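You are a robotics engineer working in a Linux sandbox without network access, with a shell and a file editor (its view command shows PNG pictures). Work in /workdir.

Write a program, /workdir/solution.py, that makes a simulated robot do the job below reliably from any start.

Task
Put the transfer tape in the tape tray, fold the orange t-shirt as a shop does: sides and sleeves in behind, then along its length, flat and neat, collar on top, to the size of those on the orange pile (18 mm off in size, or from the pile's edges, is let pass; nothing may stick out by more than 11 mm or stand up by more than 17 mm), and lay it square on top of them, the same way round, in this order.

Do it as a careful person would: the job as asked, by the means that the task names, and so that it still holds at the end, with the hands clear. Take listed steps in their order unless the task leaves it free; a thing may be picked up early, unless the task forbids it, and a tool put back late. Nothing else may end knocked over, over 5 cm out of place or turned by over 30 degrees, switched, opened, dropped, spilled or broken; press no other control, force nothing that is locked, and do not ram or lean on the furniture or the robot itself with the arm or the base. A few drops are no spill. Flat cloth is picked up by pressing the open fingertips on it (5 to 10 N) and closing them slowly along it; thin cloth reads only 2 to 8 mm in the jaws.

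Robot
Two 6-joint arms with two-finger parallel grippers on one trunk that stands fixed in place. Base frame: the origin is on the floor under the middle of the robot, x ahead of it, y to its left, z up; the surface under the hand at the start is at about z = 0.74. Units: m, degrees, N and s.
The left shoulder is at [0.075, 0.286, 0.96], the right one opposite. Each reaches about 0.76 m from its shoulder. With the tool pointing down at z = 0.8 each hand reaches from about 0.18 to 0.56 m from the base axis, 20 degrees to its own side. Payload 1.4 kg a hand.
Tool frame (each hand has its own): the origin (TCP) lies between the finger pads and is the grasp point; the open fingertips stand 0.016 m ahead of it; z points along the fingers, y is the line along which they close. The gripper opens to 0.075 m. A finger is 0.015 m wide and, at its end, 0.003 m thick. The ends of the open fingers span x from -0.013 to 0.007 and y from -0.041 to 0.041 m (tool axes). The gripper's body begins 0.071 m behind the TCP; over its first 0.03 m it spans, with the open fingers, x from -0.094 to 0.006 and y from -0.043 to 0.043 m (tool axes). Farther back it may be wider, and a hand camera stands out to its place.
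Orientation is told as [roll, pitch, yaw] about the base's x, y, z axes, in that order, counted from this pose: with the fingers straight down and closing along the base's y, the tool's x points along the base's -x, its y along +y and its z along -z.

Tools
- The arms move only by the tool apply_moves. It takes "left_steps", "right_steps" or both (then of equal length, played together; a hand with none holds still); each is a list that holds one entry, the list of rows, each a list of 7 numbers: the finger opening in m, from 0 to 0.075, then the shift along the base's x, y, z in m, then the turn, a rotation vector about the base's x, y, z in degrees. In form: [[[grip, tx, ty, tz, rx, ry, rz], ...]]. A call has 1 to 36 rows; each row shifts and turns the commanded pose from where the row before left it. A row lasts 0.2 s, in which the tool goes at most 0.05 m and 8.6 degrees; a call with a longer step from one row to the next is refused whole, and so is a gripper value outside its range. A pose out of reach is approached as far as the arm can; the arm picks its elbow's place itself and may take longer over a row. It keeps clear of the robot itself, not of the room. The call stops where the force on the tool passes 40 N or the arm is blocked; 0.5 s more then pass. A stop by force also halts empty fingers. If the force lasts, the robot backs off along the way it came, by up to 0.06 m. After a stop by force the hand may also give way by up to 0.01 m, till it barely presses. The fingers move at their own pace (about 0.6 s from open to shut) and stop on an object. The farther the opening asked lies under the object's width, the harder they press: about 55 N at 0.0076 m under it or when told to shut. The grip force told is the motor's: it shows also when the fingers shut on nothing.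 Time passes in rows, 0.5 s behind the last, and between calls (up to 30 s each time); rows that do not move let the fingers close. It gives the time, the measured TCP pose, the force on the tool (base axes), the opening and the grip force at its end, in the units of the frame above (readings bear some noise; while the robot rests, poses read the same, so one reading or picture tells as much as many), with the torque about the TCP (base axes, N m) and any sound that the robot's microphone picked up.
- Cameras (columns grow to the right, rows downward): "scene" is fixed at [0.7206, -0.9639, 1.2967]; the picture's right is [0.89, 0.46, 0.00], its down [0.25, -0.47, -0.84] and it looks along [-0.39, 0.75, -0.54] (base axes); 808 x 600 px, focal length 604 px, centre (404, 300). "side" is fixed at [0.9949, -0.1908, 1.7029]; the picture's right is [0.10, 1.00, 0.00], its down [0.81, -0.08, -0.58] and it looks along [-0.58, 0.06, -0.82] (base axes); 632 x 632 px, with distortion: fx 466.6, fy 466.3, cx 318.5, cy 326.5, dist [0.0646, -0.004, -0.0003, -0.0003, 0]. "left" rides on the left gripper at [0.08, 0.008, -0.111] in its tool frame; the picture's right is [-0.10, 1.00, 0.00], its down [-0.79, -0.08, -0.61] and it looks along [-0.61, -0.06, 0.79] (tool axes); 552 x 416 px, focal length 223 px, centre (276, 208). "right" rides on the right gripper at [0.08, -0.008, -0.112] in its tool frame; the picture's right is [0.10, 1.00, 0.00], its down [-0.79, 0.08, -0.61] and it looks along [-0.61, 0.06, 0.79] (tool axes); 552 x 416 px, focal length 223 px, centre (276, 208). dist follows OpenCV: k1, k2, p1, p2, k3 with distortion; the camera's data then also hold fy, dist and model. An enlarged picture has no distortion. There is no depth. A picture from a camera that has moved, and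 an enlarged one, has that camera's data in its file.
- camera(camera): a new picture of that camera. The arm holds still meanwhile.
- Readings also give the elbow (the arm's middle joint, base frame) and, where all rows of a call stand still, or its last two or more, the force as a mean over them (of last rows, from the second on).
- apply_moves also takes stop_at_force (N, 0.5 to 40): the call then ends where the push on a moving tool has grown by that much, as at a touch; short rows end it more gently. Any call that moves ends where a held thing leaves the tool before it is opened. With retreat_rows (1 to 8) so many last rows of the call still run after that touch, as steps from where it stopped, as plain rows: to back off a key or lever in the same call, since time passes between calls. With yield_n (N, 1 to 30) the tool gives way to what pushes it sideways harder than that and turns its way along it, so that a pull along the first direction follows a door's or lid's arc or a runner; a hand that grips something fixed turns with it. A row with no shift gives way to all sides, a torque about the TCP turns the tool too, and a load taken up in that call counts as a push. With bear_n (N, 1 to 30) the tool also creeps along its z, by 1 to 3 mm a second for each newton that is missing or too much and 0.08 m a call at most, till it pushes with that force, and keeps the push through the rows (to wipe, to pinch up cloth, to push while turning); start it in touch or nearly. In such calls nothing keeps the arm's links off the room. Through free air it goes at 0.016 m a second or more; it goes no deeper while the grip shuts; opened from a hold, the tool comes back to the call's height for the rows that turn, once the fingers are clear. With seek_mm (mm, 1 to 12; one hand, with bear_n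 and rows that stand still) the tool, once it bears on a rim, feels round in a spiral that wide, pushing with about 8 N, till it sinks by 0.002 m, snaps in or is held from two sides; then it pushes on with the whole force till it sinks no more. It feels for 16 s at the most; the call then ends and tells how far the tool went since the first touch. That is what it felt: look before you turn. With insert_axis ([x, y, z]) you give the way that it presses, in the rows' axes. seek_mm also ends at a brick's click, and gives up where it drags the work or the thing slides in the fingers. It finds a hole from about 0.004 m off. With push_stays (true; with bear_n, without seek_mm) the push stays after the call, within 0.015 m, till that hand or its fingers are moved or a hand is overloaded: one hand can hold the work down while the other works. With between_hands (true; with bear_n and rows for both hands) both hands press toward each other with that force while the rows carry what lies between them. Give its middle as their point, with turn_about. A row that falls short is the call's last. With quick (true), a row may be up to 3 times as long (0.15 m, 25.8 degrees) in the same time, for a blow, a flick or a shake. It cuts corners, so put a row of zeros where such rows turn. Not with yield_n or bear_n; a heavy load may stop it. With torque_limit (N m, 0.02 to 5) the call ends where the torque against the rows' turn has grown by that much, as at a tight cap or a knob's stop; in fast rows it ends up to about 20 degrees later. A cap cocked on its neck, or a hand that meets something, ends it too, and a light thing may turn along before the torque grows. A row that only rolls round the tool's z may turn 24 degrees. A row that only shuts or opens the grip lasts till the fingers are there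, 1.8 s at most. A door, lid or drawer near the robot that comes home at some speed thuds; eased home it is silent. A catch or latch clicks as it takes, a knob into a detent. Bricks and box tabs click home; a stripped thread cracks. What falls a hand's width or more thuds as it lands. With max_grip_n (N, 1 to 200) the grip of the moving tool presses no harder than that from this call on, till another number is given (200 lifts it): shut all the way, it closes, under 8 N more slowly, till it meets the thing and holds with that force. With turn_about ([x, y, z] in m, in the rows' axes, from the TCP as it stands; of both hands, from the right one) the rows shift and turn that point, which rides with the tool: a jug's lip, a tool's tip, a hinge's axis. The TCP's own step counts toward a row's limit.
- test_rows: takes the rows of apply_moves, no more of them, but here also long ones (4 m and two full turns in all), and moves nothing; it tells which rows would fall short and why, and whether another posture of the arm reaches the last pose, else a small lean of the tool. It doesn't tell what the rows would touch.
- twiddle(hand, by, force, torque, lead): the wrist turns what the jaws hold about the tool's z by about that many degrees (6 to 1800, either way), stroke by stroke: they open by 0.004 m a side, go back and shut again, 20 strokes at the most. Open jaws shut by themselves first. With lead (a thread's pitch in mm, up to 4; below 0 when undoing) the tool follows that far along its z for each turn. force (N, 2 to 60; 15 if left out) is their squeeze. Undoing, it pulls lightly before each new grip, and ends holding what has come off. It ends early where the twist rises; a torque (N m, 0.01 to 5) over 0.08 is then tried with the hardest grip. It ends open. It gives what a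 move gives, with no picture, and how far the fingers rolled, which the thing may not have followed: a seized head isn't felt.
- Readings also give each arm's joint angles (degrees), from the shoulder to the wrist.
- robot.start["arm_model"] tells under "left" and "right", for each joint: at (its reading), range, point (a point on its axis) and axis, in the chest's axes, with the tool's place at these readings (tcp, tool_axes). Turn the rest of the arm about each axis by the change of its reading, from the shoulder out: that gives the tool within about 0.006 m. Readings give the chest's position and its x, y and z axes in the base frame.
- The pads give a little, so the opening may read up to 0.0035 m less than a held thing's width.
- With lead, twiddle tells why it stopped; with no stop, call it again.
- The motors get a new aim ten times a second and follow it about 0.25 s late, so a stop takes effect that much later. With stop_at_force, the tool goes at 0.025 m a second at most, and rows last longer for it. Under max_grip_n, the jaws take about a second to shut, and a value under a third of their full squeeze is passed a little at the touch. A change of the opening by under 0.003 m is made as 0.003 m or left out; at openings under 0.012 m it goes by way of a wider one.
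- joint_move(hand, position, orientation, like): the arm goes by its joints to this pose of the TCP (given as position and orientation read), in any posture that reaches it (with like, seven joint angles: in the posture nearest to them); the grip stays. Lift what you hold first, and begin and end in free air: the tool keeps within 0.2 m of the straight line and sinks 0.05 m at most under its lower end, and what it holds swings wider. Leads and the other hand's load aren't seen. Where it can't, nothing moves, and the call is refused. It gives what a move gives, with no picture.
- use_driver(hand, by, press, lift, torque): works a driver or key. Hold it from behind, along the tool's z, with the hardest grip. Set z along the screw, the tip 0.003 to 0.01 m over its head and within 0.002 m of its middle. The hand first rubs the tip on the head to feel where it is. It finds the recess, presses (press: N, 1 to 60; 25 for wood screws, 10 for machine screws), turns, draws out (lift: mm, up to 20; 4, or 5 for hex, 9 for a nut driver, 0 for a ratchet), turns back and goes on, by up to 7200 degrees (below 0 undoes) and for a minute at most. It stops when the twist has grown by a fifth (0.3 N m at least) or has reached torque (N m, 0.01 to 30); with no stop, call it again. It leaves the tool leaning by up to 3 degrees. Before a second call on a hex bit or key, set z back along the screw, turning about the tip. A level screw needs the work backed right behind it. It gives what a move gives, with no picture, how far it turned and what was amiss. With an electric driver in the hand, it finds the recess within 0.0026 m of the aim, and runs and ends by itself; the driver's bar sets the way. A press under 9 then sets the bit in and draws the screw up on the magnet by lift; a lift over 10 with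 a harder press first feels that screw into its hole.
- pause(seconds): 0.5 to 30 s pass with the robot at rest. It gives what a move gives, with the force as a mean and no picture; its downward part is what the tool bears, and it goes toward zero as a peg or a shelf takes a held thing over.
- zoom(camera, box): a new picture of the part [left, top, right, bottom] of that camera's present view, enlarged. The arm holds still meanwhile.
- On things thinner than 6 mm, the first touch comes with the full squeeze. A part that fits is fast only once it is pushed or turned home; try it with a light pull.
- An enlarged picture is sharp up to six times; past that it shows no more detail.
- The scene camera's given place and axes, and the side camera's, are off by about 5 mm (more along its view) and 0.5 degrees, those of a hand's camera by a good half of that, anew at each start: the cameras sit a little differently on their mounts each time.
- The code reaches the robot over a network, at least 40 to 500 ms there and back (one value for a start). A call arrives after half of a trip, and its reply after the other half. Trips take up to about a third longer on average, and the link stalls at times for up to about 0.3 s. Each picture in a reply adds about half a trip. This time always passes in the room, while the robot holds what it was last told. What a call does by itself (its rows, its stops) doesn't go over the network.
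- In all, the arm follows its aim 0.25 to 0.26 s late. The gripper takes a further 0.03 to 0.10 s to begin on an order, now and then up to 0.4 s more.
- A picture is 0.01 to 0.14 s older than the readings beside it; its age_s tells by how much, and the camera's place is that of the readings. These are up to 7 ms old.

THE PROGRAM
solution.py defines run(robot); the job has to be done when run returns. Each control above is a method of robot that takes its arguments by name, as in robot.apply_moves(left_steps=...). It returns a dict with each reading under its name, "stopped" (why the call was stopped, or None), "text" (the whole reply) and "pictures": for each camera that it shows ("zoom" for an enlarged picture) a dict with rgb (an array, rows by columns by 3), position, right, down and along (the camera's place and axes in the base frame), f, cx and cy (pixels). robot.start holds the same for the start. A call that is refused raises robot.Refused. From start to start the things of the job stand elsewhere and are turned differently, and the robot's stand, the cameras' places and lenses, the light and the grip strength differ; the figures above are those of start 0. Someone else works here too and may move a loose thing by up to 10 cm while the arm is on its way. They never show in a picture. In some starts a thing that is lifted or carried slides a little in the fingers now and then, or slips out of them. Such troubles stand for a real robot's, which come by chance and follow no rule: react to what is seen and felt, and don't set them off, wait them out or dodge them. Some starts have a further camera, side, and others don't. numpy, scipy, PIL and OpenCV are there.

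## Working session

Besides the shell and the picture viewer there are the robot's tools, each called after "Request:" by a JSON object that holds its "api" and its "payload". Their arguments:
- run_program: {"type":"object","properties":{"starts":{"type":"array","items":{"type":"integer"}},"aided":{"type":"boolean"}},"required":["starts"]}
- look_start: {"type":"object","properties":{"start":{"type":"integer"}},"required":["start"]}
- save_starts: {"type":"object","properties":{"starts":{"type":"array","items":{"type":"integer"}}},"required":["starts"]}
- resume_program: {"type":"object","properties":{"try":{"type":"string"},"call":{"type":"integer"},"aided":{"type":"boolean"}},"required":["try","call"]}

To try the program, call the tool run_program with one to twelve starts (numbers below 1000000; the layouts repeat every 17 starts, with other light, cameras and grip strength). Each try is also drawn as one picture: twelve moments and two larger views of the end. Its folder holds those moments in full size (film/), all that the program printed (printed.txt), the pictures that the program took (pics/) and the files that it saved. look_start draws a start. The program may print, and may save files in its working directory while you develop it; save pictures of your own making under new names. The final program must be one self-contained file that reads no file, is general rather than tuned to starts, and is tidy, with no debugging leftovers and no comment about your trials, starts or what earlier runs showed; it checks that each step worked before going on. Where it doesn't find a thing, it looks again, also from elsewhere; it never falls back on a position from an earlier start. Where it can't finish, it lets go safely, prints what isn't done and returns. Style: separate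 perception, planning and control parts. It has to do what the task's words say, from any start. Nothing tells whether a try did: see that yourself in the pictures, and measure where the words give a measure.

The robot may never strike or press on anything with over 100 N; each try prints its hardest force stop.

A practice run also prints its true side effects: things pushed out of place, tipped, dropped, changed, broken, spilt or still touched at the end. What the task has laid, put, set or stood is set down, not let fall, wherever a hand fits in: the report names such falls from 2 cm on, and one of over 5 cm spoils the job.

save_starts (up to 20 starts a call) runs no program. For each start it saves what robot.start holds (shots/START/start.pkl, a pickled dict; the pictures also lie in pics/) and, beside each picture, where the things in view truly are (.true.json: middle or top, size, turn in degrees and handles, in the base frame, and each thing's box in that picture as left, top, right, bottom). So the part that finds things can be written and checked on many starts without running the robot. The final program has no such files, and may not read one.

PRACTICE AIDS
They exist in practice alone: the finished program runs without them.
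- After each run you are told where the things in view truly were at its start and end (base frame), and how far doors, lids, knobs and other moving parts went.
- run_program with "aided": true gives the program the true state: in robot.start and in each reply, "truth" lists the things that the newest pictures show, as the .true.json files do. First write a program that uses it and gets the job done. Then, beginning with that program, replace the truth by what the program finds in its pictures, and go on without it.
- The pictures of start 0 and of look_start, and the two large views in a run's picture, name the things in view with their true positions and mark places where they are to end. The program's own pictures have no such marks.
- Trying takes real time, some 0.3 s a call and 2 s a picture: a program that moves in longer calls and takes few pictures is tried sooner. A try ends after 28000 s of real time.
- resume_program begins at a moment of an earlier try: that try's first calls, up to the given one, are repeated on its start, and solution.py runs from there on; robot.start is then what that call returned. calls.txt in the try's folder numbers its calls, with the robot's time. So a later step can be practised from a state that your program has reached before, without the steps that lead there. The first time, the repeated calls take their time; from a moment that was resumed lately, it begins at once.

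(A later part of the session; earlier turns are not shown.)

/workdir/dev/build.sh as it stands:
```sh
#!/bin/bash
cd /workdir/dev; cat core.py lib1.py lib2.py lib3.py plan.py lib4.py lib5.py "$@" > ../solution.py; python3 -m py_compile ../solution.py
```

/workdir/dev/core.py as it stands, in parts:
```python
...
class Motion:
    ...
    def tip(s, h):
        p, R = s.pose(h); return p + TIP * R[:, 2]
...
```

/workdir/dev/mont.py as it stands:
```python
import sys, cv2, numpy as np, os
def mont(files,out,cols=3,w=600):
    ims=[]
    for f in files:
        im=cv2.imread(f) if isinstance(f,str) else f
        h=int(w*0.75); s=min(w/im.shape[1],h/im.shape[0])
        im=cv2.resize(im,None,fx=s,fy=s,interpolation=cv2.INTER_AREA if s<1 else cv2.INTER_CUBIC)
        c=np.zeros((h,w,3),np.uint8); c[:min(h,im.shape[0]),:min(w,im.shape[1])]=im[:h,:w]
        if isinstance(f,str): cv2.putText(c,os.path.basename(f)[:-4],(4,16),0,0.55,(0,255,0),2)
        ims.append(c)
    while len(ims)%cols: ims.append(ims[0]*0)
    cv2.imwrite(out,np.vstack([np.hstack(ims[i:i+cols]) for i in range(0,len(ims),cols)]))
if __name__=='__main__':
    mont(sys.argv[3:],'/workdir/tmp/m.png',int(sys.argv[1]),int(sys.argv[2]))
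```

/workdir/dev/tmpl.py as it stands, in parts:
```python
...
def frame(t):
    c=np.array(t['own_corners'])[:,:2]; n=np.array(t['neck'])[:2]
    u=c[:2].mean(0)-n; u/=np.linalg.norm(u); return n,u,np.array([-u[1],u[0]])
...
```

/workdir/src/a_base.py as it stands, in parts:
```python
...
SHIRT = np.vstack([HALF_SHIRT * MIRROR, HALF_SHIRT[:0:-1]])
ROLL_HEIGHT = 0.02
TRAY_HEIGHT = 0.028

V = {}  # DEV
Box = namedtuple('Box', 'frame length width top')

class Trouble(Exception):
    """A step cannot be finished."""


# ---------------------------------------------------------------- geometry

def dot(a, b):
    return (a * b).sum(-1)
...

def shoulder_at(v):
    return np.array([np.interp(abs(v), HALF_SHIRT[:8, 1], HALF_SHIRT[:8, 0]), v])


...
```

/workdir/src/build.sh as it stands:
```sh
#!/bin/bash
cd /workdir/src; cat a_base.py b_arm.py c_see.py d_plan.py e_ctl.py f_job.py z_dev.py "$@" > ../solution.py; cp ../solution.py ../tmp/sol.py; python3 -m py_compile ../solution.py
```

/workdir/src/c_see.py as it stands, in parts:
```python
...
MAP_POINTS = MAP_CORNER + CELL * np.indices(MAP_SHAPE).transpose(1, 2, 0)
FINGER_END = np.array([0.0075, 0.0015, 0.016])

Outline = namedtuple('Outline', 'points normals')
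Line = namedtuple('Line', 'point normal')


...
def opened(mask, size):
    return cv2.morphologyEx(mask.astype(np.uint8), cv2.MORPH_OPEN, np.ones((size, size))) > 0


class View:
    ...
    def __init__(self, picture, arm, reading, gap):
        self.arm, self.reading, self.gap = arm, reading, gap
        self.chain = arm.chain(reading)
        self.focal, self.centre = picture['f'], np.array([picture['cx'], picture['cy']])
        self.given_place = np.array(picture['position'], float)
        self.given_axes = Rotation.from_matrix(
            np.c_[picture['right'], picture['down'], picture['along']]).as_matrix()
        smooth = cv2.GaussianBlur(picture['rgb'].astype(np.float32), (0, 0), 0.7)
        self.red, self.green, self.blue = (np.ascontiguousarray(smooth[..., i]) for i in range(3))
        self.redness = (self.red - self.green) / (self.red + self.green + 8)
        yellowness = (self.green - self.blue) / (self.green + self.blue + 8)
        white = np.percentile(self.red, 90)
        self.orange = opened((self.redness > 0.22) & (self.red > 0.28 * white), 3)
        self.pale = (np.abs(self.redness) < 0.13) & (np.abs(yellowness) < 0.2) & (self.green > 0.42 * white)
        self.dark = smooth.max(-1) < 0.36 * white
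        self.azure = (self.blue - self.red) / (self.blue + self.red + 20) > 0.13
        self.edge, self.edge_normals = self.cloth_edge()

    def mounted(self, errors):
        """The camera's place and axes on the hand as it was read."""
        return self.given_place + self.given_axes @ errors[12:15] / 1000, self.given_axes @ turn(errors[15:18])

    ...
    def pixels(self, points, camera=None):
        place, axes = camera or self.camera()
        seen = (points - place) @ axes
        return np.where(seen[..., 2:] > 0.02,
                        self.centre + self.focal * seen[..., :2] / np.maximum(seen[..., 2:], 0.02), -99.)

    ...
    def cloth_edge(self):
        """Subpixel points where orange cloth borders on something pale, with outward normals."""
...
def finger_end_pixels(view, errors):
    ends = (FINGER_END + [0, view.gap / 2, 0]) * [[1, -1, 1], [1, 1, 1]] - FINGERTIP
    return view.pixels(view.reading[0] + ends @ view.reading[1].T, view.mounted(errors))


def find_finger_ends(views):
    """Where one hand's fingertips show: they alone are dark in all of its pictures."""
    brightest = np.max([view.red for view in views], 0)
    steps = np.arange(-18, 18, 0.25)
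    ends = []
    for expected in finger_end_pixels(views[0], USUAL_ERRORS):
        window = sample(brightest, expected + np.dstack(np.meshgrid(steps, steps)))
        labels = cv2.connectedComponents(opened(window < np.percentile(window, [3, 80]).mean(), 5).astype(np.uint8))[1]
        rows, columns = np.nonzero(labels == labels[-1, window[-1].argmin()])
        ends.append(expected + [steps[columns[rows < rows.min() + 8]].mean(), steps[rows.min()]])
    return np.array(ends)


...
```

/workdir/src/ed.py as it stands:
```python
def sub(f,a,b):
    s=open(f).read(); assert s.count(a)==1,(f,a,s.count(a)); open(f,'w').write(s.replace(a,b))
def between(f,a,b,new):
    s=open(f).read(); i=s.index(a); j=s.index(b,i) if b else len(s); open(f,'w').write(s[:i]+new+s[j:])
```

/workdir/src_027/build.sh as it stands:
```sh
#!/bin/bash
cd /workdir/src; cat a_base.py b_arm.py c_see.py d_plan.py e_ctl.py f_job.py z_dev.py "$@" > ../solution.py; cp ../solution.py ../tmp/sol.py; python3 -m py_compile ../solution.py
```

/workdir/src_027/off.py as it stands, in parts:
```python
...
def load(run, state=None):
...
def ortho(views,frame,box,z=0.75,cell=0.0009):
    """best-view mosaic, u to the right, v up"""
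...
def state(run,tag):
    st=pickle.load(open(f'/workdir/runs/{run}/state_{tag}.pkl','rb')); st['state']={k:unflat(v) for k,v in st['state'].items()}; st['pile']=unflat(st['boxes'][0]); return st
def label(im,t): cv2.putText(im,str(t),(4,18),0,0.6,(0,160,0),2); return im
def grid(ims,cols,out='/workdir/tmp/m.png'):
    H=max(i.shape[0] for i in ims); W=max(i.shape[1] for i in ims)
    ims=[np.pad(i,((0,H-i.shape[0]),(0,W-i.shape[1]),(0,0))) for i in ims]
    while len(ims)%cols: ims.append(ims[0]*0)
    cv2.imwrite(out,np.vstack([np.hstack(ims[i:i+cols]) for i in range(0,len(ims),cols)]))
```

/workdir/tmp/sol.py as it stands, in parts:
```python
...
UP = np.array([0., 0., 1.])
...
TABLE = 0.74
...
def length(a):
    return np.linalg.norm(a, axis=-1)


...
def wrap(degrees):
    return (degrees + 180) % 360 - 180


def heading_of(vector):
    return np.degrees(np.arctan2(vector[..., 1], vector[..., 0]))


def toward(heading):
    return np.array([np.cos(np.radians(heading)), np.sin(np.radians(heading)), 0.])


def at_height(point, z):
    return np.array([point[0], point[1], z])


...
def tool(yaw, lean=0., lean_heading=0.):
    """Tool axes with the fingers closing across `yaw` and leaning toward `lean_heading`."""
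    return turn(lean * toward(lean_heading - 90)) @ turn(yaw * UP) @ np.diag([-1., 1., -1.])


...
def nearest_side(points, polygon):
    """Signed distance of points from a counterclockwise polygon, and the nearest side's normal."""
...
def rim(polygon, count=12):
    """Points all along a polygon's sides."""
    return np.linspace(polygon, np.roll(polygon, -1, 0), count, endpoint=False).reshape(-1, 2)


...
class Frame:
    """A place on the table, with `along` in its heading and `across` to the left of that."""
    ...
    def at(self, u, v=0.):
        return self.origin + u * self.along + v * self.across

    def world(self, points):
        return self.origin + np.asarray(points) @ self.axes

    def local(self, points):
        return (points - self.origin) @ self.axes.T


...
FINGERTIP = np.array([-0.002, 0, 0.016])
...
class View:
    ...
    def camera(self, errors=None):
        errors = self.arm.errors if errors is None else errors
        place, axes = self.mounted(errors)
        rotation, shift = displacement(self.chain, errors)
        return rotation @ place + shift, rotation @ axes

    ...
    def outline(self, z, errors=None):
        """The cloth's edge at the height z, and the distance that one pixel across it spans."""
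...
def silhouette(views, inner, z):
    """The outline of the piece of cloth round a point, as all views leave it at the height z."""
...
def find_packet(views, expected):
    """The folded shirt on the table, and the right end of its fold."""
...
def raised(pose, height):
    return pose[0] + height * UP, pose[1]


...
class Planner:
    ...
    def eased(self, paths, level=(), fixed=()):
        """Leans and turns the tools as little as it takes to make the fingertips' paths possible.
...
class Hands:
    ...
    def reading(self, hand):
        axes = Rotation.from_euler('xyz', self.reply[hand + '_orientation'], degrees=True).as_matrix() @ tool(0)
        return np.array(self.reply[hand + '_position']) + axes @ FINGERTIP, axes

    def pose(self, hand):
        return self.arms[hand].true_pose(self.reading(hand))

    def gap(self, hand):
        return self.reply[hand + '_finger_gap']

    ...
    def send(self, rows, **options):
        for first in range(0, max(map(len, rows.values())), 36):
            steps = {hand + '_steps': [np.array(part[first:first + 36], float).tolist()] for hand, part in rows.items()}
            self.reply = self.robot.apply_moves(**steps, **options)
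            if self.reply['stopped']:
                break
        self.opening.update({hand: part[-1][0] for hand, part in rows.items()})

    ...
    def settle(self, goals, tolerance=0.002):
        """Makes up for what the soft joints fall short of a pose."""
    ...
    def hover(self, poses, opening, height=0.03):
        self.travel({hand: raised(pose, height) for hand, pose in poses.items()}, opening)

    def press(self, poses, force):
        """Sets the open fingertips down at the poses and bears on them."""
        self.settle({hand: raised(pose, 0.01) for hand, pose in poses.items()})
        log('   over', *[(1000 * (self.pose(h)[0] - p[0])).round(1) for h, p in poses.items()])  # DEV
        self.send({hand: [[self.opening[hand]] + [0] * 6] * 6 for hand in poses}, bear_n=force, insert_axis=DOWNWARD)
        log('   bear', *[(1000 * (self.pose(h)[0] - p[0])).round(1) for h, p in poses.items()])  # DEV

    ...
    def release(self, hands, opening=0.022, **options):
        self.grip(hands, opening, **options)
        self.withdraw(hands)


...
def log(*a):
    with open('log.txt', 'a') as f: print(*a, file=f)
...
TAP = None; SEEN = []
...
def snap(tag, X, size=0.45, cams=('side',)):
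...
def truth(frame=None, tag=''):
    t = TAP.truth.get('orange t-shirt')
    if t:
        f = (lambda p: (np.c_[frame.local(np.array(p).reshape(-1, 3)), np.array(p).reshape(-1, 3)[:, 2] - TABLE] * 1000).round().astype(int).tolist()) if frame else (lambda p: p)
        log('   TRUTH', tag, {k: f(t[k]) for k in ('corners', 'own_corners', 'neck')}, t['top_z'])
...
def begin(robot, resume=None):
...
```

View /workdir/tmp/m.png

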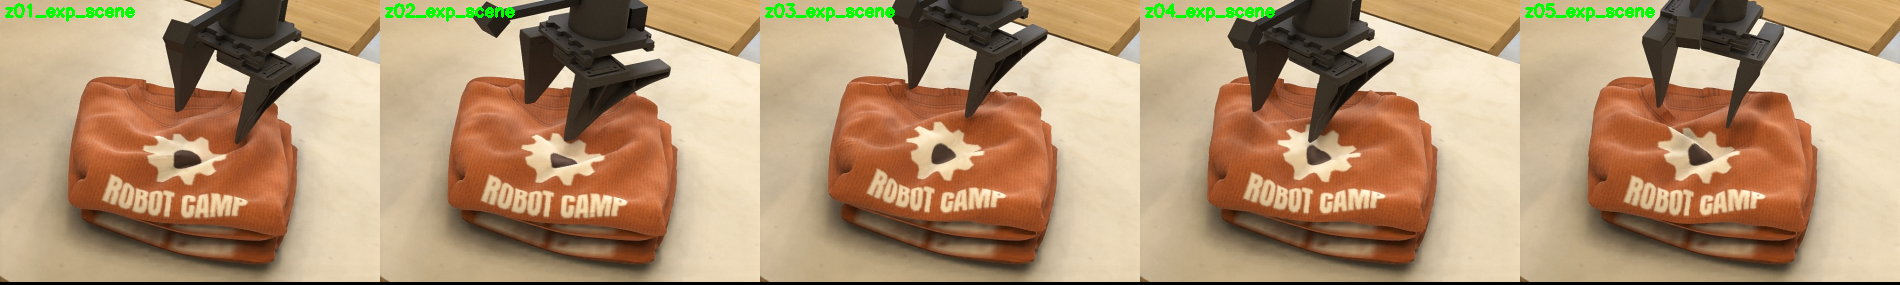

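```bash
cd /workdir/src; cat > x2.py <<'E'
def where(job,tag):
    TAP.camera(camera='scene')
    t=TAP.truth['folded orange t-shirt']; T=Frame(t['centre'],t['yaw']+90); s=TAP.truth['orange t-shirt']
    c=T.local(np.array(s['corners'])); c=c[np.argsort(heading_of(c-c.mean(0)))]; da=np.mean((heading_of(c-c.mean(0))%90)-45); tip,ax=job.hands.pose('right')
    r=lambda p:(1000*p).round().astype(int).tolist()
    log('%-7s'%tag,T.origin[:2],'mid',r(c.mean(0)),'%.1f'%da,'ADCB',r(c),'hem',r(T.local(np.array(s['own_corners'][:2]))),'neck',r(T.local(np.array(s['neck']))),s['top_z'],'hand',r(T.local(tip)),'z %.0f'%(1000*tip[2]),'gap',job.hands.gap('right'))
    return Frame(T.at(*c.mean(0)),T.heading+da),T,c
def tug(job,edge,out,move,bite,shift,force=6,opening=0.04,lift=0.012):
    h=job.hands; P=job.planner.pile; n=toward(out)
    mid=edge+(opening/2-bite)*n
    az=heading_of(mid-h.arms['right'].base); yaw=min([out+90,out-90],key=lambda y:abs(wrap(y-az)))
    p=job.planner.eased({'right':[(at_height(mid,P.top+0.012),tool(yaw))]*2},level=[0,1])['right'][0]; log('   plan',job.planner.last)
    h.hover({'right':p},opening,0.06); h.settle({'right':raised(p,0.035)}); h.press({'right':p},force); where(job,'pressed')
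    ops=[*np.arange(opening-0.01,0.0115,-0.01),0]; d=-n*shift/len(ops)
    h.send({'right':[[o,d[0],d[1],-1e-4,0,0,0] for o in ops]}); where(job,'shut')
    start=h.pose('right'); h.settle({'right':raised(start,lift)},0.003); where(job,'lifted'); snap('lift',P.frame.origin+0.04*UP,0.3,('scene',))
    h.settle({'right':(start[0]+move+lift*UP,start[1])}); where(job,'pulled')
    h.settle({'right':(start[0]+move+0.004*UP,start[1])},0.003); h.release(['right'],0.03); where(job,'done'); snap('done',P.frame.origin+0.04*UP,0.3,('scene',))
def main(robot):
    job=begin(robot,'/workdir/runs/028_start312/state_lay_on_pile.pkl'); h=job.hands; P=job.planner.pile
    h.settle({'right':raised(h.pose('right'),0.04)})
    F,T,c=where(job,'before'); log('EXP hem corner D, across side')
    tug(job,T.at(*c[1])-0.016*F.along,F.heading-90,-0.025*T.across+0.01*T.along,0.022,0.015)
    F,T,c=where(job,'before'); log('EXP hem corner C, across hem')
    tug(job,T.at(*c[2])-0.018*F.across,F.heading,0.025*T.along-0.008*T.across,0.02,0.015)
    F,T,c=where(job,'before'); log('EXP fold B')
    tug(job,T.at(*c[3])-0.025*F.across-0.006*F.along,F.heading+180,-0.022*T.along-0.012*T.across,0.025,0.018)
    F,T,c=where(job,'before'); log('EXP fold mid-right')
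    tug(job,T.at(*(0.7*c[0]+0.3*c[3]))-0.006*F.along,F.heading+180,-0.015*T.along+0.005*T.across,0.025,0.018)
E
./build.sh x2.py
```

```text
(no output)
```

Request:
{"api": "resume_program", "payload": {"try": "028_start312", "call": 229, "aided": true}}

```text
start 312: the program ran to its end; ended at 476 s after 97 calls; force stops 0; side effects: none; picture: runs/030_start312/film.png
truly, at the start (base frame, m): transfer tape middle [0.664, -0.461, 0.75], turned -137.0 degrees; tape tray top [0.55, 0.3, 0.744], turned -90.0 degrees; orange t-shirt middle [0.412, -0.116, 0.742], its own corners (two of the hem, then the upper outer ends) [[0.684, -0.28, 0.742], [0.658, 0.084, 0.743], [0.266, 0.149, 0.742], [0.305, -0.398, 0.743]], the middle of its top edge [0.188, -0.131, 0.742], 100% lying open; folded orange t-shirt middle [0.391, -0.541, 0.771], turned -69.0 degrees; folded orange t-shirt middle [0.394, -0.545, 0.75], turned -72.0 degrees; tape tray middle [0.55, 0.3, 0.754], turned -90.0 degrees
truly, at the end (base frame, m): transfer tape middle [0.54, 0.295, 0.754], turned -44.0 degrees; tape tray top [0.55, 0.3, 0.744], turned -90.0 degrees; orange t-shirt middle [0.382, -0.536, 0.793], its own corners (two of the hem, then the upper outer ends) [[0.497, -0.455, 0.782], [0.51, -0.522, 0.796], [0.392, -0.518, 0.786], [0.36, -0.538, 0.796]], the middle of its top edge [0.48, -0.511, 0.793], 29% lying open; folded orange t-shirt middle [0.391, -0.541, 0.771], turned -69.0 degrees; folded orange t-shirt middle [0.394, -0.545, 0.75], turned -72.0 degrees; tape tray middle [0.55, 0.3, 0.754], turned -90.0 degrees
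```

```bash
cd /workdir; cut -c1-220 runs/030_start312/log.txt | sed 's/\[ 0.391 -0.541\] //' | grep -v "over\|bear"; python3 dev/mont.py 4 450 runs/030_start312/z*.jpg
```

```text
before  mid [-9, 17] 7.5 ADCB [[-111, -100], [113, -58], [93, 127], [-130, 99]] hem [[101, 60], [98, 8]] neck [80, 25] 0.82 hand [-113, -77] z 874 gap 0.0304
EXP hem corner D, across side
   plan (np.float64(0.009637750747137908), array([5., 9., 0.]))
pressed mid [-9, 17] 7.5 ADCB [[-111, -100], [113, -58], [93, 127], [-130, 99]] hem [[101, 60], [99, 8]] neck [80, 25] 0.82 hand [97, -59] z 791 gap 0.0394
shut    mid [-9, 18] 7.9 ADCB [[-111, -100], [112, -52], [92, 126], [-130, 99]] hem [[101, 61], [100, 2]] neck [81, 16] 0.82 hand [97, -52] z 790 gap 0.0022
lifted  mid [-8, 19] 8.6 ADCB [[-109, -101], [113, -49], [93, 127], [-130, 99]] hem [[101, 61], [99, 8]] neck [81, 19] 0.82 hand [97, -50] z 800 gap 0.0022
pulled  mid [2, 9] 5.4 ADCB [[-104, -105], [121, -74], [108, 118], [-118, 97]] hem [[114, 43], [112, -19]] neck [94, -4] 0.824 hand [106, -77] z 803 gap 0.0022
done    mid [3, 7] 4.9 ADCB [[-103, -105], [122, -80], [109, 118], [-117, 96]] hem [[114, 44], [112, -15]] neck [93, 1] 0.823 hand [106, -79] z 843 gap 0.0301
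before  mid [3, 7] 4.9 ADCB [[-103, -105], [122, -80], [109, 118], [-117, 96]] hem [[114, 44], [112, -15]] neck [93, 1] 0.823 hand [106, -79] z 843 gap 0.0301
EXP hem corner C, across hem
   plan (np.float64(0.0), array([0., 0., 0.]))
pressed mid [3, 7] 4.9 ADCB [[-103, -105], [122, -80], [109, 116], [-117, 96]] hem [[114, 44], [112, -16]] neck [94, 0] 0.823 hand [112, 99] z 786 gap 0.0403
shut    mid [4, 8] 4.3 ADCB [[-104, -104], [123, -81], [110, 119], [-113, 99]] hem [[121, 52], [113, -16]] neck [96, 1] 0.823 hand [102, 98] z 786 gap 0.0019
lifted  mid [4, 8] 4.3 ADCB [[-104, -104], [123, -81], [109, 117], [-113, 99]] hem [[121, 53], [113, -16]] neck [96, 1] 0.823 hand [101, 97] z 799 gap 0.0019
pulled  mid [16, 8] -1.9 ADCB [[-104, -92], [124, -94], [133, 107], [-90, 112]] hem [[139, 40], [121, -28]] neck [107, -10] 0.822 hand [127, 90] z 800 gap 0.0019
done    mid [16, 8] -2.0 ADCB [[-104, -92], [124, -94], [133, 106], [-89, 111]] hem [[134, 36], [121, -28]] neck [107, -10] 0.822 hand [127, 91] z 830 gap 0.0301
before  mid [16, 8] -2.0 ADCB [[-104, -92], [124, -94], [133, 106], [-89, 111]] hem [[134, 36], [121, -28]] neck [107, -10] 0.822 hand [127, 91] z 830 gap 0.0301
EXP fold B
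   plan (np.float64(0.0), array([0., 0., 0.]))
pressed mid [15, 8] -1.9 ADCB [[-104, -92], [124, -94], [133, 106], [-91, 112]] hem [[134, 36], [121, -27]] neck [106, -9] 0.814 hand [-91, 85] z 792 gap 0.04
shut    mid [18, 9] -2.7 ADCB [[-104, -91], [124, -94], [133, 106], [-82, 113]] hem [[134, 36], [121, -28]] neck [105, -8] 0.812 hand [-81, 87] z 790 gap 0.0051
lifted  mid [19, 8] -2.9 ADCB [[-104, -91], [123, -94], [133, 106], [-78, 110]] hem [[135, 36], [121, -28]] neck [105, -8] 0.821 hand [-78, 85] z 802 gap 0.0042
pulled  mid [12, 8] 0.7 ADCB [[-105, -94], [124, -89], [126, 113], [-99, 101]] hem [[130, 42], [118, -24]] neck [98, -1] 0.82 hand [-102, 75] z 803 gap 0.0042
done    mid [11, 8] 0.7 ADCB [[-105, -94], [124, -90], [126, 113], [-100, 102]] hem [[130, 42], [118, -24]] neck [97, 0] 0.816 hand [-105, 76] z 836 gap 0.0301
before  mid [11, 8] 0.7 ADCB [[-105, -94], [124, -90], [126, 113], [-100, 102]] hem [[130, 42], [118, -24]] neck [97, 0] 0.816 hand [-105, 76] z 836 gap 0.0301
EXP fold mid-right
   plan (np.float64(0.0), array([0., 0., 0.]))
pressed mid [11, 7] 0.8 ADCB [[-105, -94], [124, -90], [126, 113], [-101, 101]] hem [[130, 42], [118, -24]] neck [97, 0] 0.816 hand [-105, -36] z 792 gap 0.04
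shut    mid [11, 8] 0.8 ADCB [[-104, -93], [124, -89], [126, 113], [-102, 101]] hem [[130, 42], [118, -24]] neck [97, 0] 0.817 hand [-93, -37] z 792 gap 0.0038
lifted  mid [11, 8] 0.8 ADCB [[-103, -92], [124, -90], [126, 113], [-102, 101]] hem [[130, 42], [119, -24]] neck [97, 0] 0.819 hand [-92, -37] z 802 gap 0.0035
pulled  mid [10, 8] 0.6 ADCB [[-107, -92], [124, -89], [126, 113], [-102, 101]] hem [[130, 42], [118, -25]] neck [94, -4] 0.82 hand [-108, -32] z 804 gap 0.0035
done    mid [10, 8] 0.7 ADCB [[-107, -94], [124, -90], [126, 113], [-102, 101]] hem [[130, 42], [118, -25]] neck [94, -4] 0.816 hand [-109, -30] z 834 gap 0.0294
```

View /workdir/tmp/m.png

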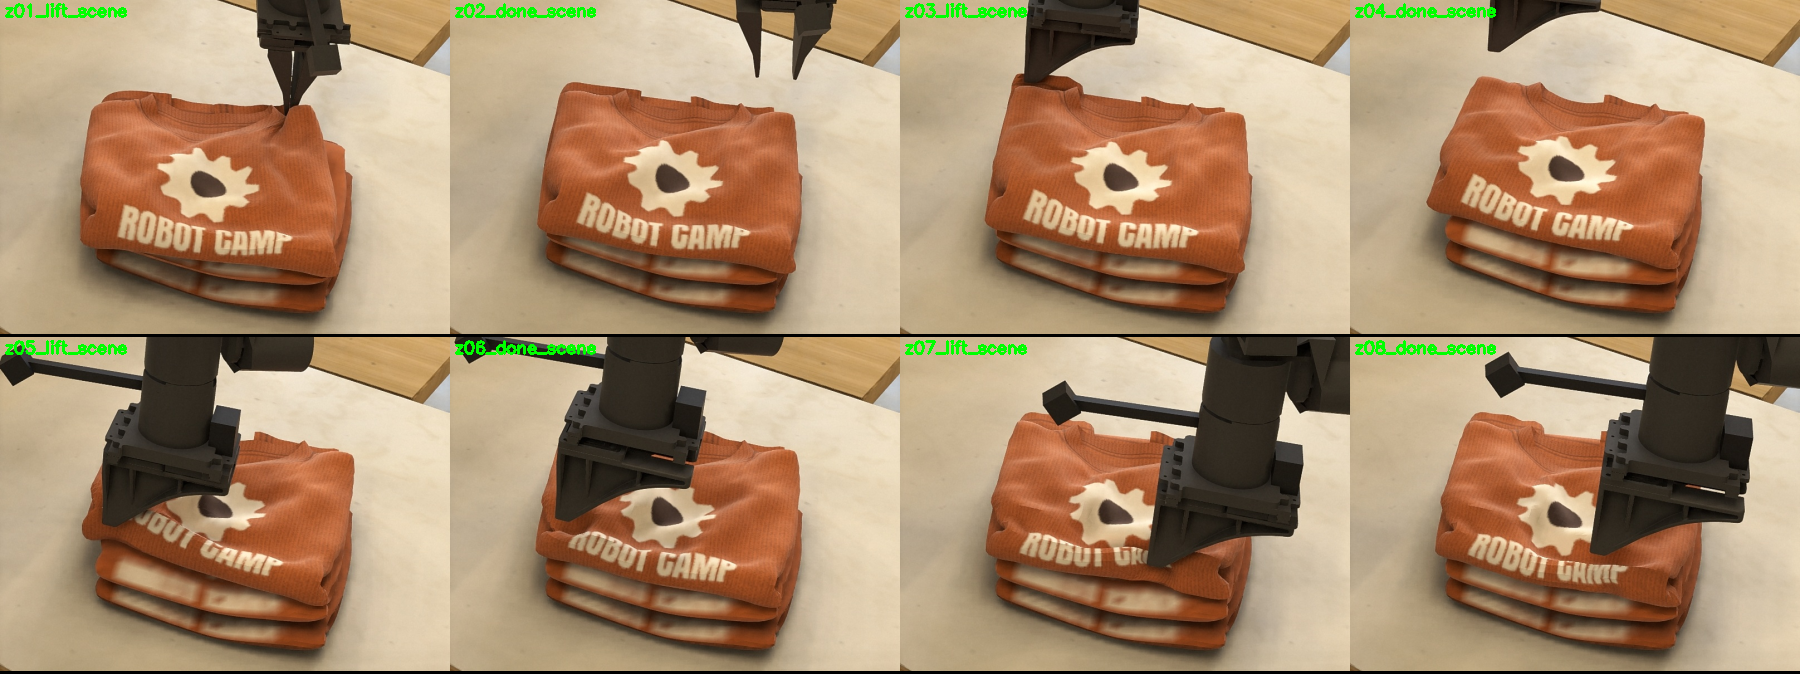

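```bash
cd /workdir/src; cat > ../tmp/p1.py <<'E'
import sys; sys.path.insert(0,'/workdir/src')
from off import *
def hull(outline,frame):
    p=frame.local(outline.points).astype(np.float32)
    return cv2.approxPolyDP(cv2.convexHull(p),0.0008,True)[:,0].astype(float)
def fit(outline,pile,ph,shape):
    pts=outline.points[::5]; off=nearest_side(pile.frame.local(pts),ph)[0]
    fr=lambda x:Frame(pile.frame.at(*x[:2]),pile.frame.heading+x[2]*400)
    def c(x): return np.minimum(nearest_side(fr(x).local(pts),shape)[0],off)
    best=min((least_squares(c,x0,loss='soft_l1',f_scale=0.003,max_nfev=15) for x0 in product((-.015,.015),repeat=3)),key=lambda r:r.cost)
    return fr(best.x),np.sqrt(np.mean(best.fun**2))
def corners(shape): return np.array([shape[(shape@d).argmax()] for d in ((-1,-1),(1,-1),(1,1),(-1,1))])
ims=[]
for k in (312,313,316,318,321,322,323):
    run=f'028_start{k}'; arms,views=load(run)
    st=state(run,'survey'); pile=st['pile']; vs=[v for v in views if v.call<=st['calls']][-3:]
    ph=hull(silhouette(vs,pile.frame.origin,pile.top-0.003),pile.frame)
    st=state(run,'bring_to_pile'); vs=[v for v in views if v.call>st['calls']][:3]
    pk,_=find_packet(vs,st['state']['shirt']); shape=hull(silhouette(vs,pk.frame.origin,TABLE+0.008),pk.frame)
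    def tc(v,F): c=F.local(np.array(v.truth['orange t-shirt']['corners'])); return c[np.argsort(heading_of(c-c.mean(0)))]
    r=lambda p:(1000*p).round().astype(int).tolist()
    print(k,np.round(pk[1:3],3),'table err',r(corners(shape)-tc(vs[0],pk.frame)))
    st=state(run,'lay_on_pile'); vs=[v for v in views if v.call>st['calls']][:3]
    for dz in (0.004,0.012):
        o=silhouette(vs,pile.frame.origin,pile.top+dz); F,rms=fit(o,pile,ph,shape); c=tc(vs[0],pile.frame); e=pile.frame.local(F.world(corners(shape)))
        da=lambda c:np.mean((heading_of(c-c.mean(0))%90)-45)
        print('   dz',dz,'fit',r(pile.frame.local(F.origin)),'%.1f'%(F.heading-pile.frame.heading),'true',r(c.mean(0)),'%.1f'%da(c),'err',r(e-c),'rms %.1f'%(1000*rms))
    cell=0.0008; im=ortho(vs,pile.frame,(-0.17,0.17,-0.16,0.16),pile.top+0.012,cell)
    for P,col in ((rim(ph,6),(0,255,0)),(pile.frame.local(F.world(rim(shape,8))),(255,0,0)),(pile.frame.local(o.points[::4]),(0,0,0))):
        for p in P: cv2.circle(im,(int((p[0]+.17)/cell),int((.16-p[1])/cell)),1,col,-1)
    ims.append(label(im,k))
grid(ims,4)
E
python3 ../tmp/p1.py
```

```text
312 [0.24  0.218] table err [[2, -5], [-2, 3], [-3, -1], [-5, -4]]
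   dz 0.004 fit [-2, 14] 7.2 true [-1, 19] 7.2 err [[5, 0], [-1, -6], [0, 1], [-2, -1]] rms 4.4
   dz 0.012 fit [-2, 14] 6.2 true [-1, 19] 7.2 err [[3, 2], [-2, -8], [2, -1], [0, 1]] rms 7.0
313 [0.25  0.232] table err [[0, 1], [0, 4], [-5, 1], [-4, 2]]
   dz 0.004 fit [5, 10] 3.0 true [1, 13] 4.7 err [[11, -12], [-7, -5], [-5, -10], [-1, 3]] rms 5.0
   dz 0.012 fit [4, 10] 3.0 true [1, 13] 4.7 err [[9, -12], [-9, -5], [-6, -10], [-2, 3]] rms 5.5
316 [0.249 0.237] table err [[2, -3], [-2, 2], [-12, 2], [-3, -2]]
   dz 0.004 fit [5, 5] 0.6 true [1, 13] 4.3 err [[14, -7], [5, -9], [-10, -13], [3, 0]] rms 5.0
   dz 0.012 fit [4, 4] -0.7 true [1, 13] 4.3 err [[10, -6], [1, -13], [-9, -17], [4, 2]] rms 3.8
318 [0.238 0.232] table err [[-1, -1], [-1, 7], [-3, 1], [-1, -4]]
   dz 0.004 fit [3, 9] 3.5 true [6, 17] -0.6 err [[10, -7], [2, -3], [-9, -6], [-5, -11]] rms 4.1
   dz 0.012 fit [2, 9] 3.5 true [6, 17] -0.6 err [[8, -7], [1, -3], [-10, -6], [-6, -11]] rms 4.3
321 [0.234 0.224] table err [[-6, 3], [-5, -2], [2, -5], [2, 8]]
   dz 0.004 fit [23, -18] -9.5 true [24, -15] -8.0 err [[-6, 1], [9, -7], [5, -11], [1, 6]] rms 5.2
   dz 0.012 fit [17, -16] -9.9 true [24, -15] -8.0 err [[-12, 3], [2, -6], [0, -11], [-4, 9]] rms 6.2
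322 [0.256 0.246] table err [[1, -7], [-2, 3], [-3, 1], [-12, -1]]
   dz 0.004 fit [10, -17] -10.2 true [22, -10] -10.2 err [[1, -3], [5, -14], [-6, 4], [-47, -31]] rms 6.5
   dz 0.012 fit [9, -14] -9.4 true [22, -10] -10.2 err [[2, -2], [6, -10], [-8, 8], [-49, -31]] rms 7.9
323 [0.253 0.229] table err [[1, 2], [0, 5], [-7, -1], [-3, -2]]
   dz 0.004 fit [-3, 15] 0.9 true [1, 13] 5.2 err [[0, 11], [0, -2], [1, -6], [-5, 9]] rms 5.8
   dz 0.012 fit [-7, 12] 2.6 true [1, 13] 5.2 err [[-1, 4], [-1, -2], [-5, -7], [-11, 2]] rms 7.0
```

View /workdir/tmp/m.png

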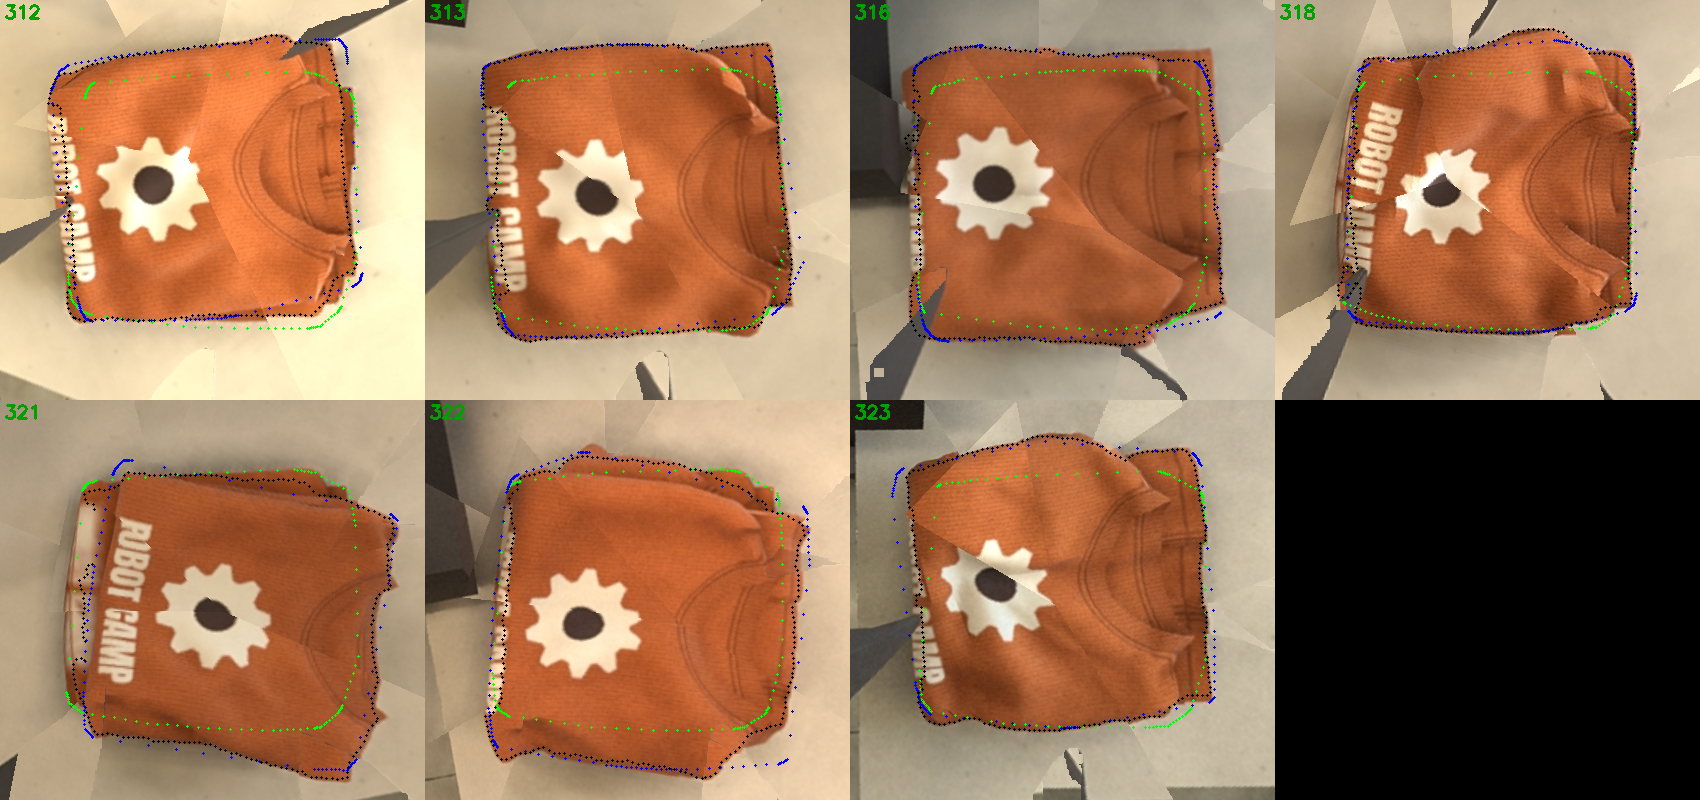

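```bash
cd /workdir/src; python3 - <<'E'
s=open('../tmp/p1.py').read()
i=s.index('def fit('); j=s.index('def corners')
s=s[:i]+'''D=toward(np.arange(0,360,5.)[0])[None][:0]
D=np.array([toward(a) for a in range(0,360,5)])
def reach(P): return (P@D.T).max(0)
def fit(outline,pile,ph,shape):
    seen=reach(outline.points); base=reach(pile.frame.world(ph))
    fr=lambda x:Frame(pile.frame.at(*x[:2]),pile.frame.heading+x[2]*400)
    def c(x): return np.r_[np.maximum(reach(fr(x).world(shape))+x[3],base)-seen,x[3]*3]
    best=min((least_squares(c,x0+(0,),loss='soft_l1',f_scale=0.003,max_nfev=25) for x0 in product((-.015,.015),repeat=3)),key=lambda r:r.cost)
    return fr(best.x),np.sqrt(np.mean(best.fun**2))
'''+s[j:]
s=s.replace('(0.004,0.012)','(0.006,)').replace("'rms %.1f'%(1000*rms))","'rms %.1f'%(1000*rms),'direct',r(corners(hull(o,pile.frame))-c))")
open('../tmp/p1.py','w').write(s)
E
python3 ../tmp/p1.py
```

```text
312 [0.24  0.218] table err [[2, -5], [-2, 3], [-3, -1], [-5, -4]]
   dz 0.006 fit [-8, 9] 5.8 true [-1, 19] 7.2 err [[-4, -2], [-9, -14], [-4, -6], [-6, -3]] rms 3.4 direct [[-6, 0], [-24, -28], [-6, -5], [-3, -2]]
313 [0.25  0.232] table err [[0, 1], [0, 4], [-5, 1], [-4, 2]]
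   dz 0.006 fit [6, 9] 2.8 true [1, 13] 4.7 err [[11, -12], [-7, -6], [-3, -11], [0, 3]] rms 4.1 direct [[-2, -7], [-1, -5], [0, -1], [-2, 5]]
316 [0.249 0.237] table err [[2, -3], [-2, 2], [-12, 2], [-3, -2]]
   dz 0.006 fit [3, 4] -1.2 true [1, 13] 4.3 err [[8, -5], [-1, -14], [-10, -18], [4, 3]] rms 4.5 direct [[0, -9], [5, -6], [0, -12], [2, 4]]
318 [0.238 0.232] table err [[-1, -1], [-1, 7], [-3, 1], [-1, -4]]
   dz 0.006 fit [2, 11] 2.5 true [6, 17] -0.6 err [[6, -3], [-1, -3], [-8, -6], [-5, -7]] rms 2.8 direct [[11, -14], [1, -3], [0, -8], [-1, -2]]
321 [0.234 0.224] table err [[-6, 3], [-5, -2], [2, -5], [2, 8]]
   dz 0.006 fit [25, -25] -11.5 true [24, -15] -8.0 err [[-7, -2], [6, -17], [10, -23], [7, 2]] rms 3.4 direct [[-5, -2], [4, -18], [-1, -8], [-33, -14]]
322 [0.256 0.246] table err [[1, -7], [-2, 3], [-3, 1], [-12, -1]]
   dz 0.006 fit [6, -17] -10.9 true [22, -10] -10.2 err [[-4, -2], [0, -16], [-9, 2], [-49, -31]] rms 7.1 direct [[3, -14], [3, 15], [-3, -5], [-44, -29]]
323 [0.253 0.229] table err [[1, 2], [0, 5], [-7, -1], [-3, -2]]
   dz 0.006 fit [-3, 15] 3.2 true [1, 13] 5.2 err [[5, 7], [4, 3], [-2, -2], [-7, 4]] rms 5.0 direct [[-6, 0], [-3, -2], [-8, -3], [-2, 4]]
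```

```bash
cd /workdir; grep -l "slipped from" runs/*/log.txt; for f in $(grep -l "slipped from" runs/*/log.txt); do grep -B6 "^Traceback" $f | cut -c1-150; done; grep -l "held thing left" runs/*/log.txt; cd src; python3 - <<'E'
from off import *
import json
def T0(k):
    T={}
    for f in sorted(glob.glob(f'/workdir/shots/{k}/pics/*.true.json')):
        j=json.load(open(f)); j=j if isinstance(j,list) else j.get('things',j)
        for t in j:
            if 'centre' in t and not (t['name'].startswith('folded') and t['centre'][2]<0.76): T[t['name']]=t
    return T
for d in sorted(glob.glob('/workdir/runs/02[4-8]*/seen.pkl')):
    run=d.split('/')[-2]; k=int(run.split('start')[1]); seen=pickle.load(open(d,'rb'))
    if len(seen)<18 or seen[0][0]>10: continue
    a=T0(k%17); b=seen[17][5]
    out=[(n,(1000*(np.array(b[n]['centre'])-a[n]['centre'])).round()) for n in a if n in b and length(np.array(b[n]['centre'])-a[n]['centre'])>0.004]
    if out: print(run,out)
E
```

```text
runs/027_start302/log.txt
runs/028_start315/log.txt
   over [ 1.4 -0.5 11.3]
   bear [1.9 0.  7.3]
   shut [4.9 2.8 7. ] [0.0017]
   lift [ 3.5  3.  14.6] [0.0017]
   carried [-6.2  3.  -9.3] [0.0017]
   carried [ 4.4 -5.4  4.9] [0.0013]
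Traceback (most recent call last):
Traceback (most recent call last):
runs/027_start306/log.txt
runs/027_start311/log.txt
```

```bash
cd /workdir; cp -r src src_028; cd src; python3 - <<'E'
from ed import *
sub('a_base.py',"Box = namedtuple('Box', 'frame length width top')","Box = namedtuple('Box', 'frame length width top shape', defaults=[None])")
sub('a_base.py','''    """A step cannot be finished."""
''','''    """A step cannot be finished."""


class Mishap(Trouble):
    """A try at a step has failed, but the step may be tried anew."""
''')
sub('a_base.py','''def shoulder_at(v):''','''def corners_of(shape):
    """The points of a shape that lie farthest toward its four corners, in the order of DIAGONALS."""
    return shape[(shape @ DIAGONALS.T).argmax(0)]


def shoulder_at(v):''')
sub('a_base.py','''ROLL_HEIGHT = 0.02
''','''# The corners of a folded shirt: right end of the fold, both ends of the hem, left end of the fold.
DIAGONALS = np.array([[-1, -1], [1, -1], [1, 1], [-1, 1]])
ROLL_HEIGHT = 0.02
''')
sub('c_see.py','''FINGER_END = np.array([0.0075, 0.0015, 0.016])
''','''FINGER_END = np.array([0.0075, 0.0015, 0.016])
FINGER_HULL = np.array([[0.007, -0.003, 0.021], [0.007, 0.006, 0.021], [0.007, 0.02, -0.04], [0.007, 0.02, -0.071],
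                        [0.007, -0.003, -0.071], [-0.016, -0.003, 0.016], [-0.05, -0.003, -0.06]])
BODY_HULL = np.array(list(product((-0.094, 0.008), (-0.05, 0.05), (-0.066, -0.11))))
''')
between('c_see.py',"        self.red, self.green, self.blue = (np","    def mounted(self, errors):",'''        red, self.green, blue = (np.ascontiguousarray(smooth[..., i]) for i in range(3))
        white, free = np.percentile(red, 90), ~self.gripper(red.shape)
        # Where a bright picture clips the red, the hue of green and blue stands in for it.
        self.red = np.maximum(red, (red > 240) * (3.3 * self.green - 2.7 * blue))
        self.redness = np.where(free, (self.red - self.green) / (self.red + self.green + 8), np.nan)
        yellowness = (self.green - blue) / (self.green + blue + 8)
        self.orange = opened((self.redness > 0.22) & (self.red > 0.28 * white), 3)
        self.pale = (np.abs(self.redness) < 0.13) & (np.abs(yellowness) < 0.2) & (self.green > 0.42 * white)
        self.dark = smooth.max(-1) < 0.36 * white
        self.azure = (blue - red) / (blue + red + 20) > 0.13
        self.edge, self.edge_normals = self.cloth_edge()

    def hand_pixels(self, points, errors):
        """Where points that are given in the tool frame show."""
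        return self.pixels(self.reading[0] + (points - FINGERTIP) @ self.reading[1].T, self.mounted(errors))

    def gripper(self, size):
        """The part of the picture that the hand itself covers."""
        mask, finger = np.zeros(size, np.uint8), FINGER_HULL + [0, self.gap / 2, 0]
        for part in (finger, finger * [1, -1, 1], BODY_HULL):
            cv2.fillPoly(mask, [cv2.convexHull(self.hand_pixels(part, self.arm.errors).astype(np.int32))], 1)
        return mask > 0

''')
between('c_see.py',"    ends = (FINGER_END + [0, view.gap / 2, 0])","def find_finger_ends",'''    return view.hand_pixels((FINGER_END + [0, view.gap / 2, 0]) * [[1, -1, 1], [1, 1, 1]], errors)


''')
E
./build.sh x2.py; python3 - <<'E'
from off import *
ims=[]
for run,idx in (('028_start319',(1,2)),('028_start312',(3,-8)),('028_start318',(0,1))):
    arms,views=load(run)
    for i in idx:
        v=views[i]; im=v.rgb[:,:,::-1].copy(); m=v.gripper(im.shape[:2]).astype(np.uint8)
        if run.endswith('319'): im[v.orange]=im[v.orange]//2+np.array([0,127,0],np.uint8)
        cv2.drawContours(im,cv2.findContours(m,cv2.RETR_LIST,cv2.CHAIN_APPROX_NONE)[0],-1,(0,0,255),1); ims.append(im)
grid(ims,3)
E
```

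```text
(no output)
```

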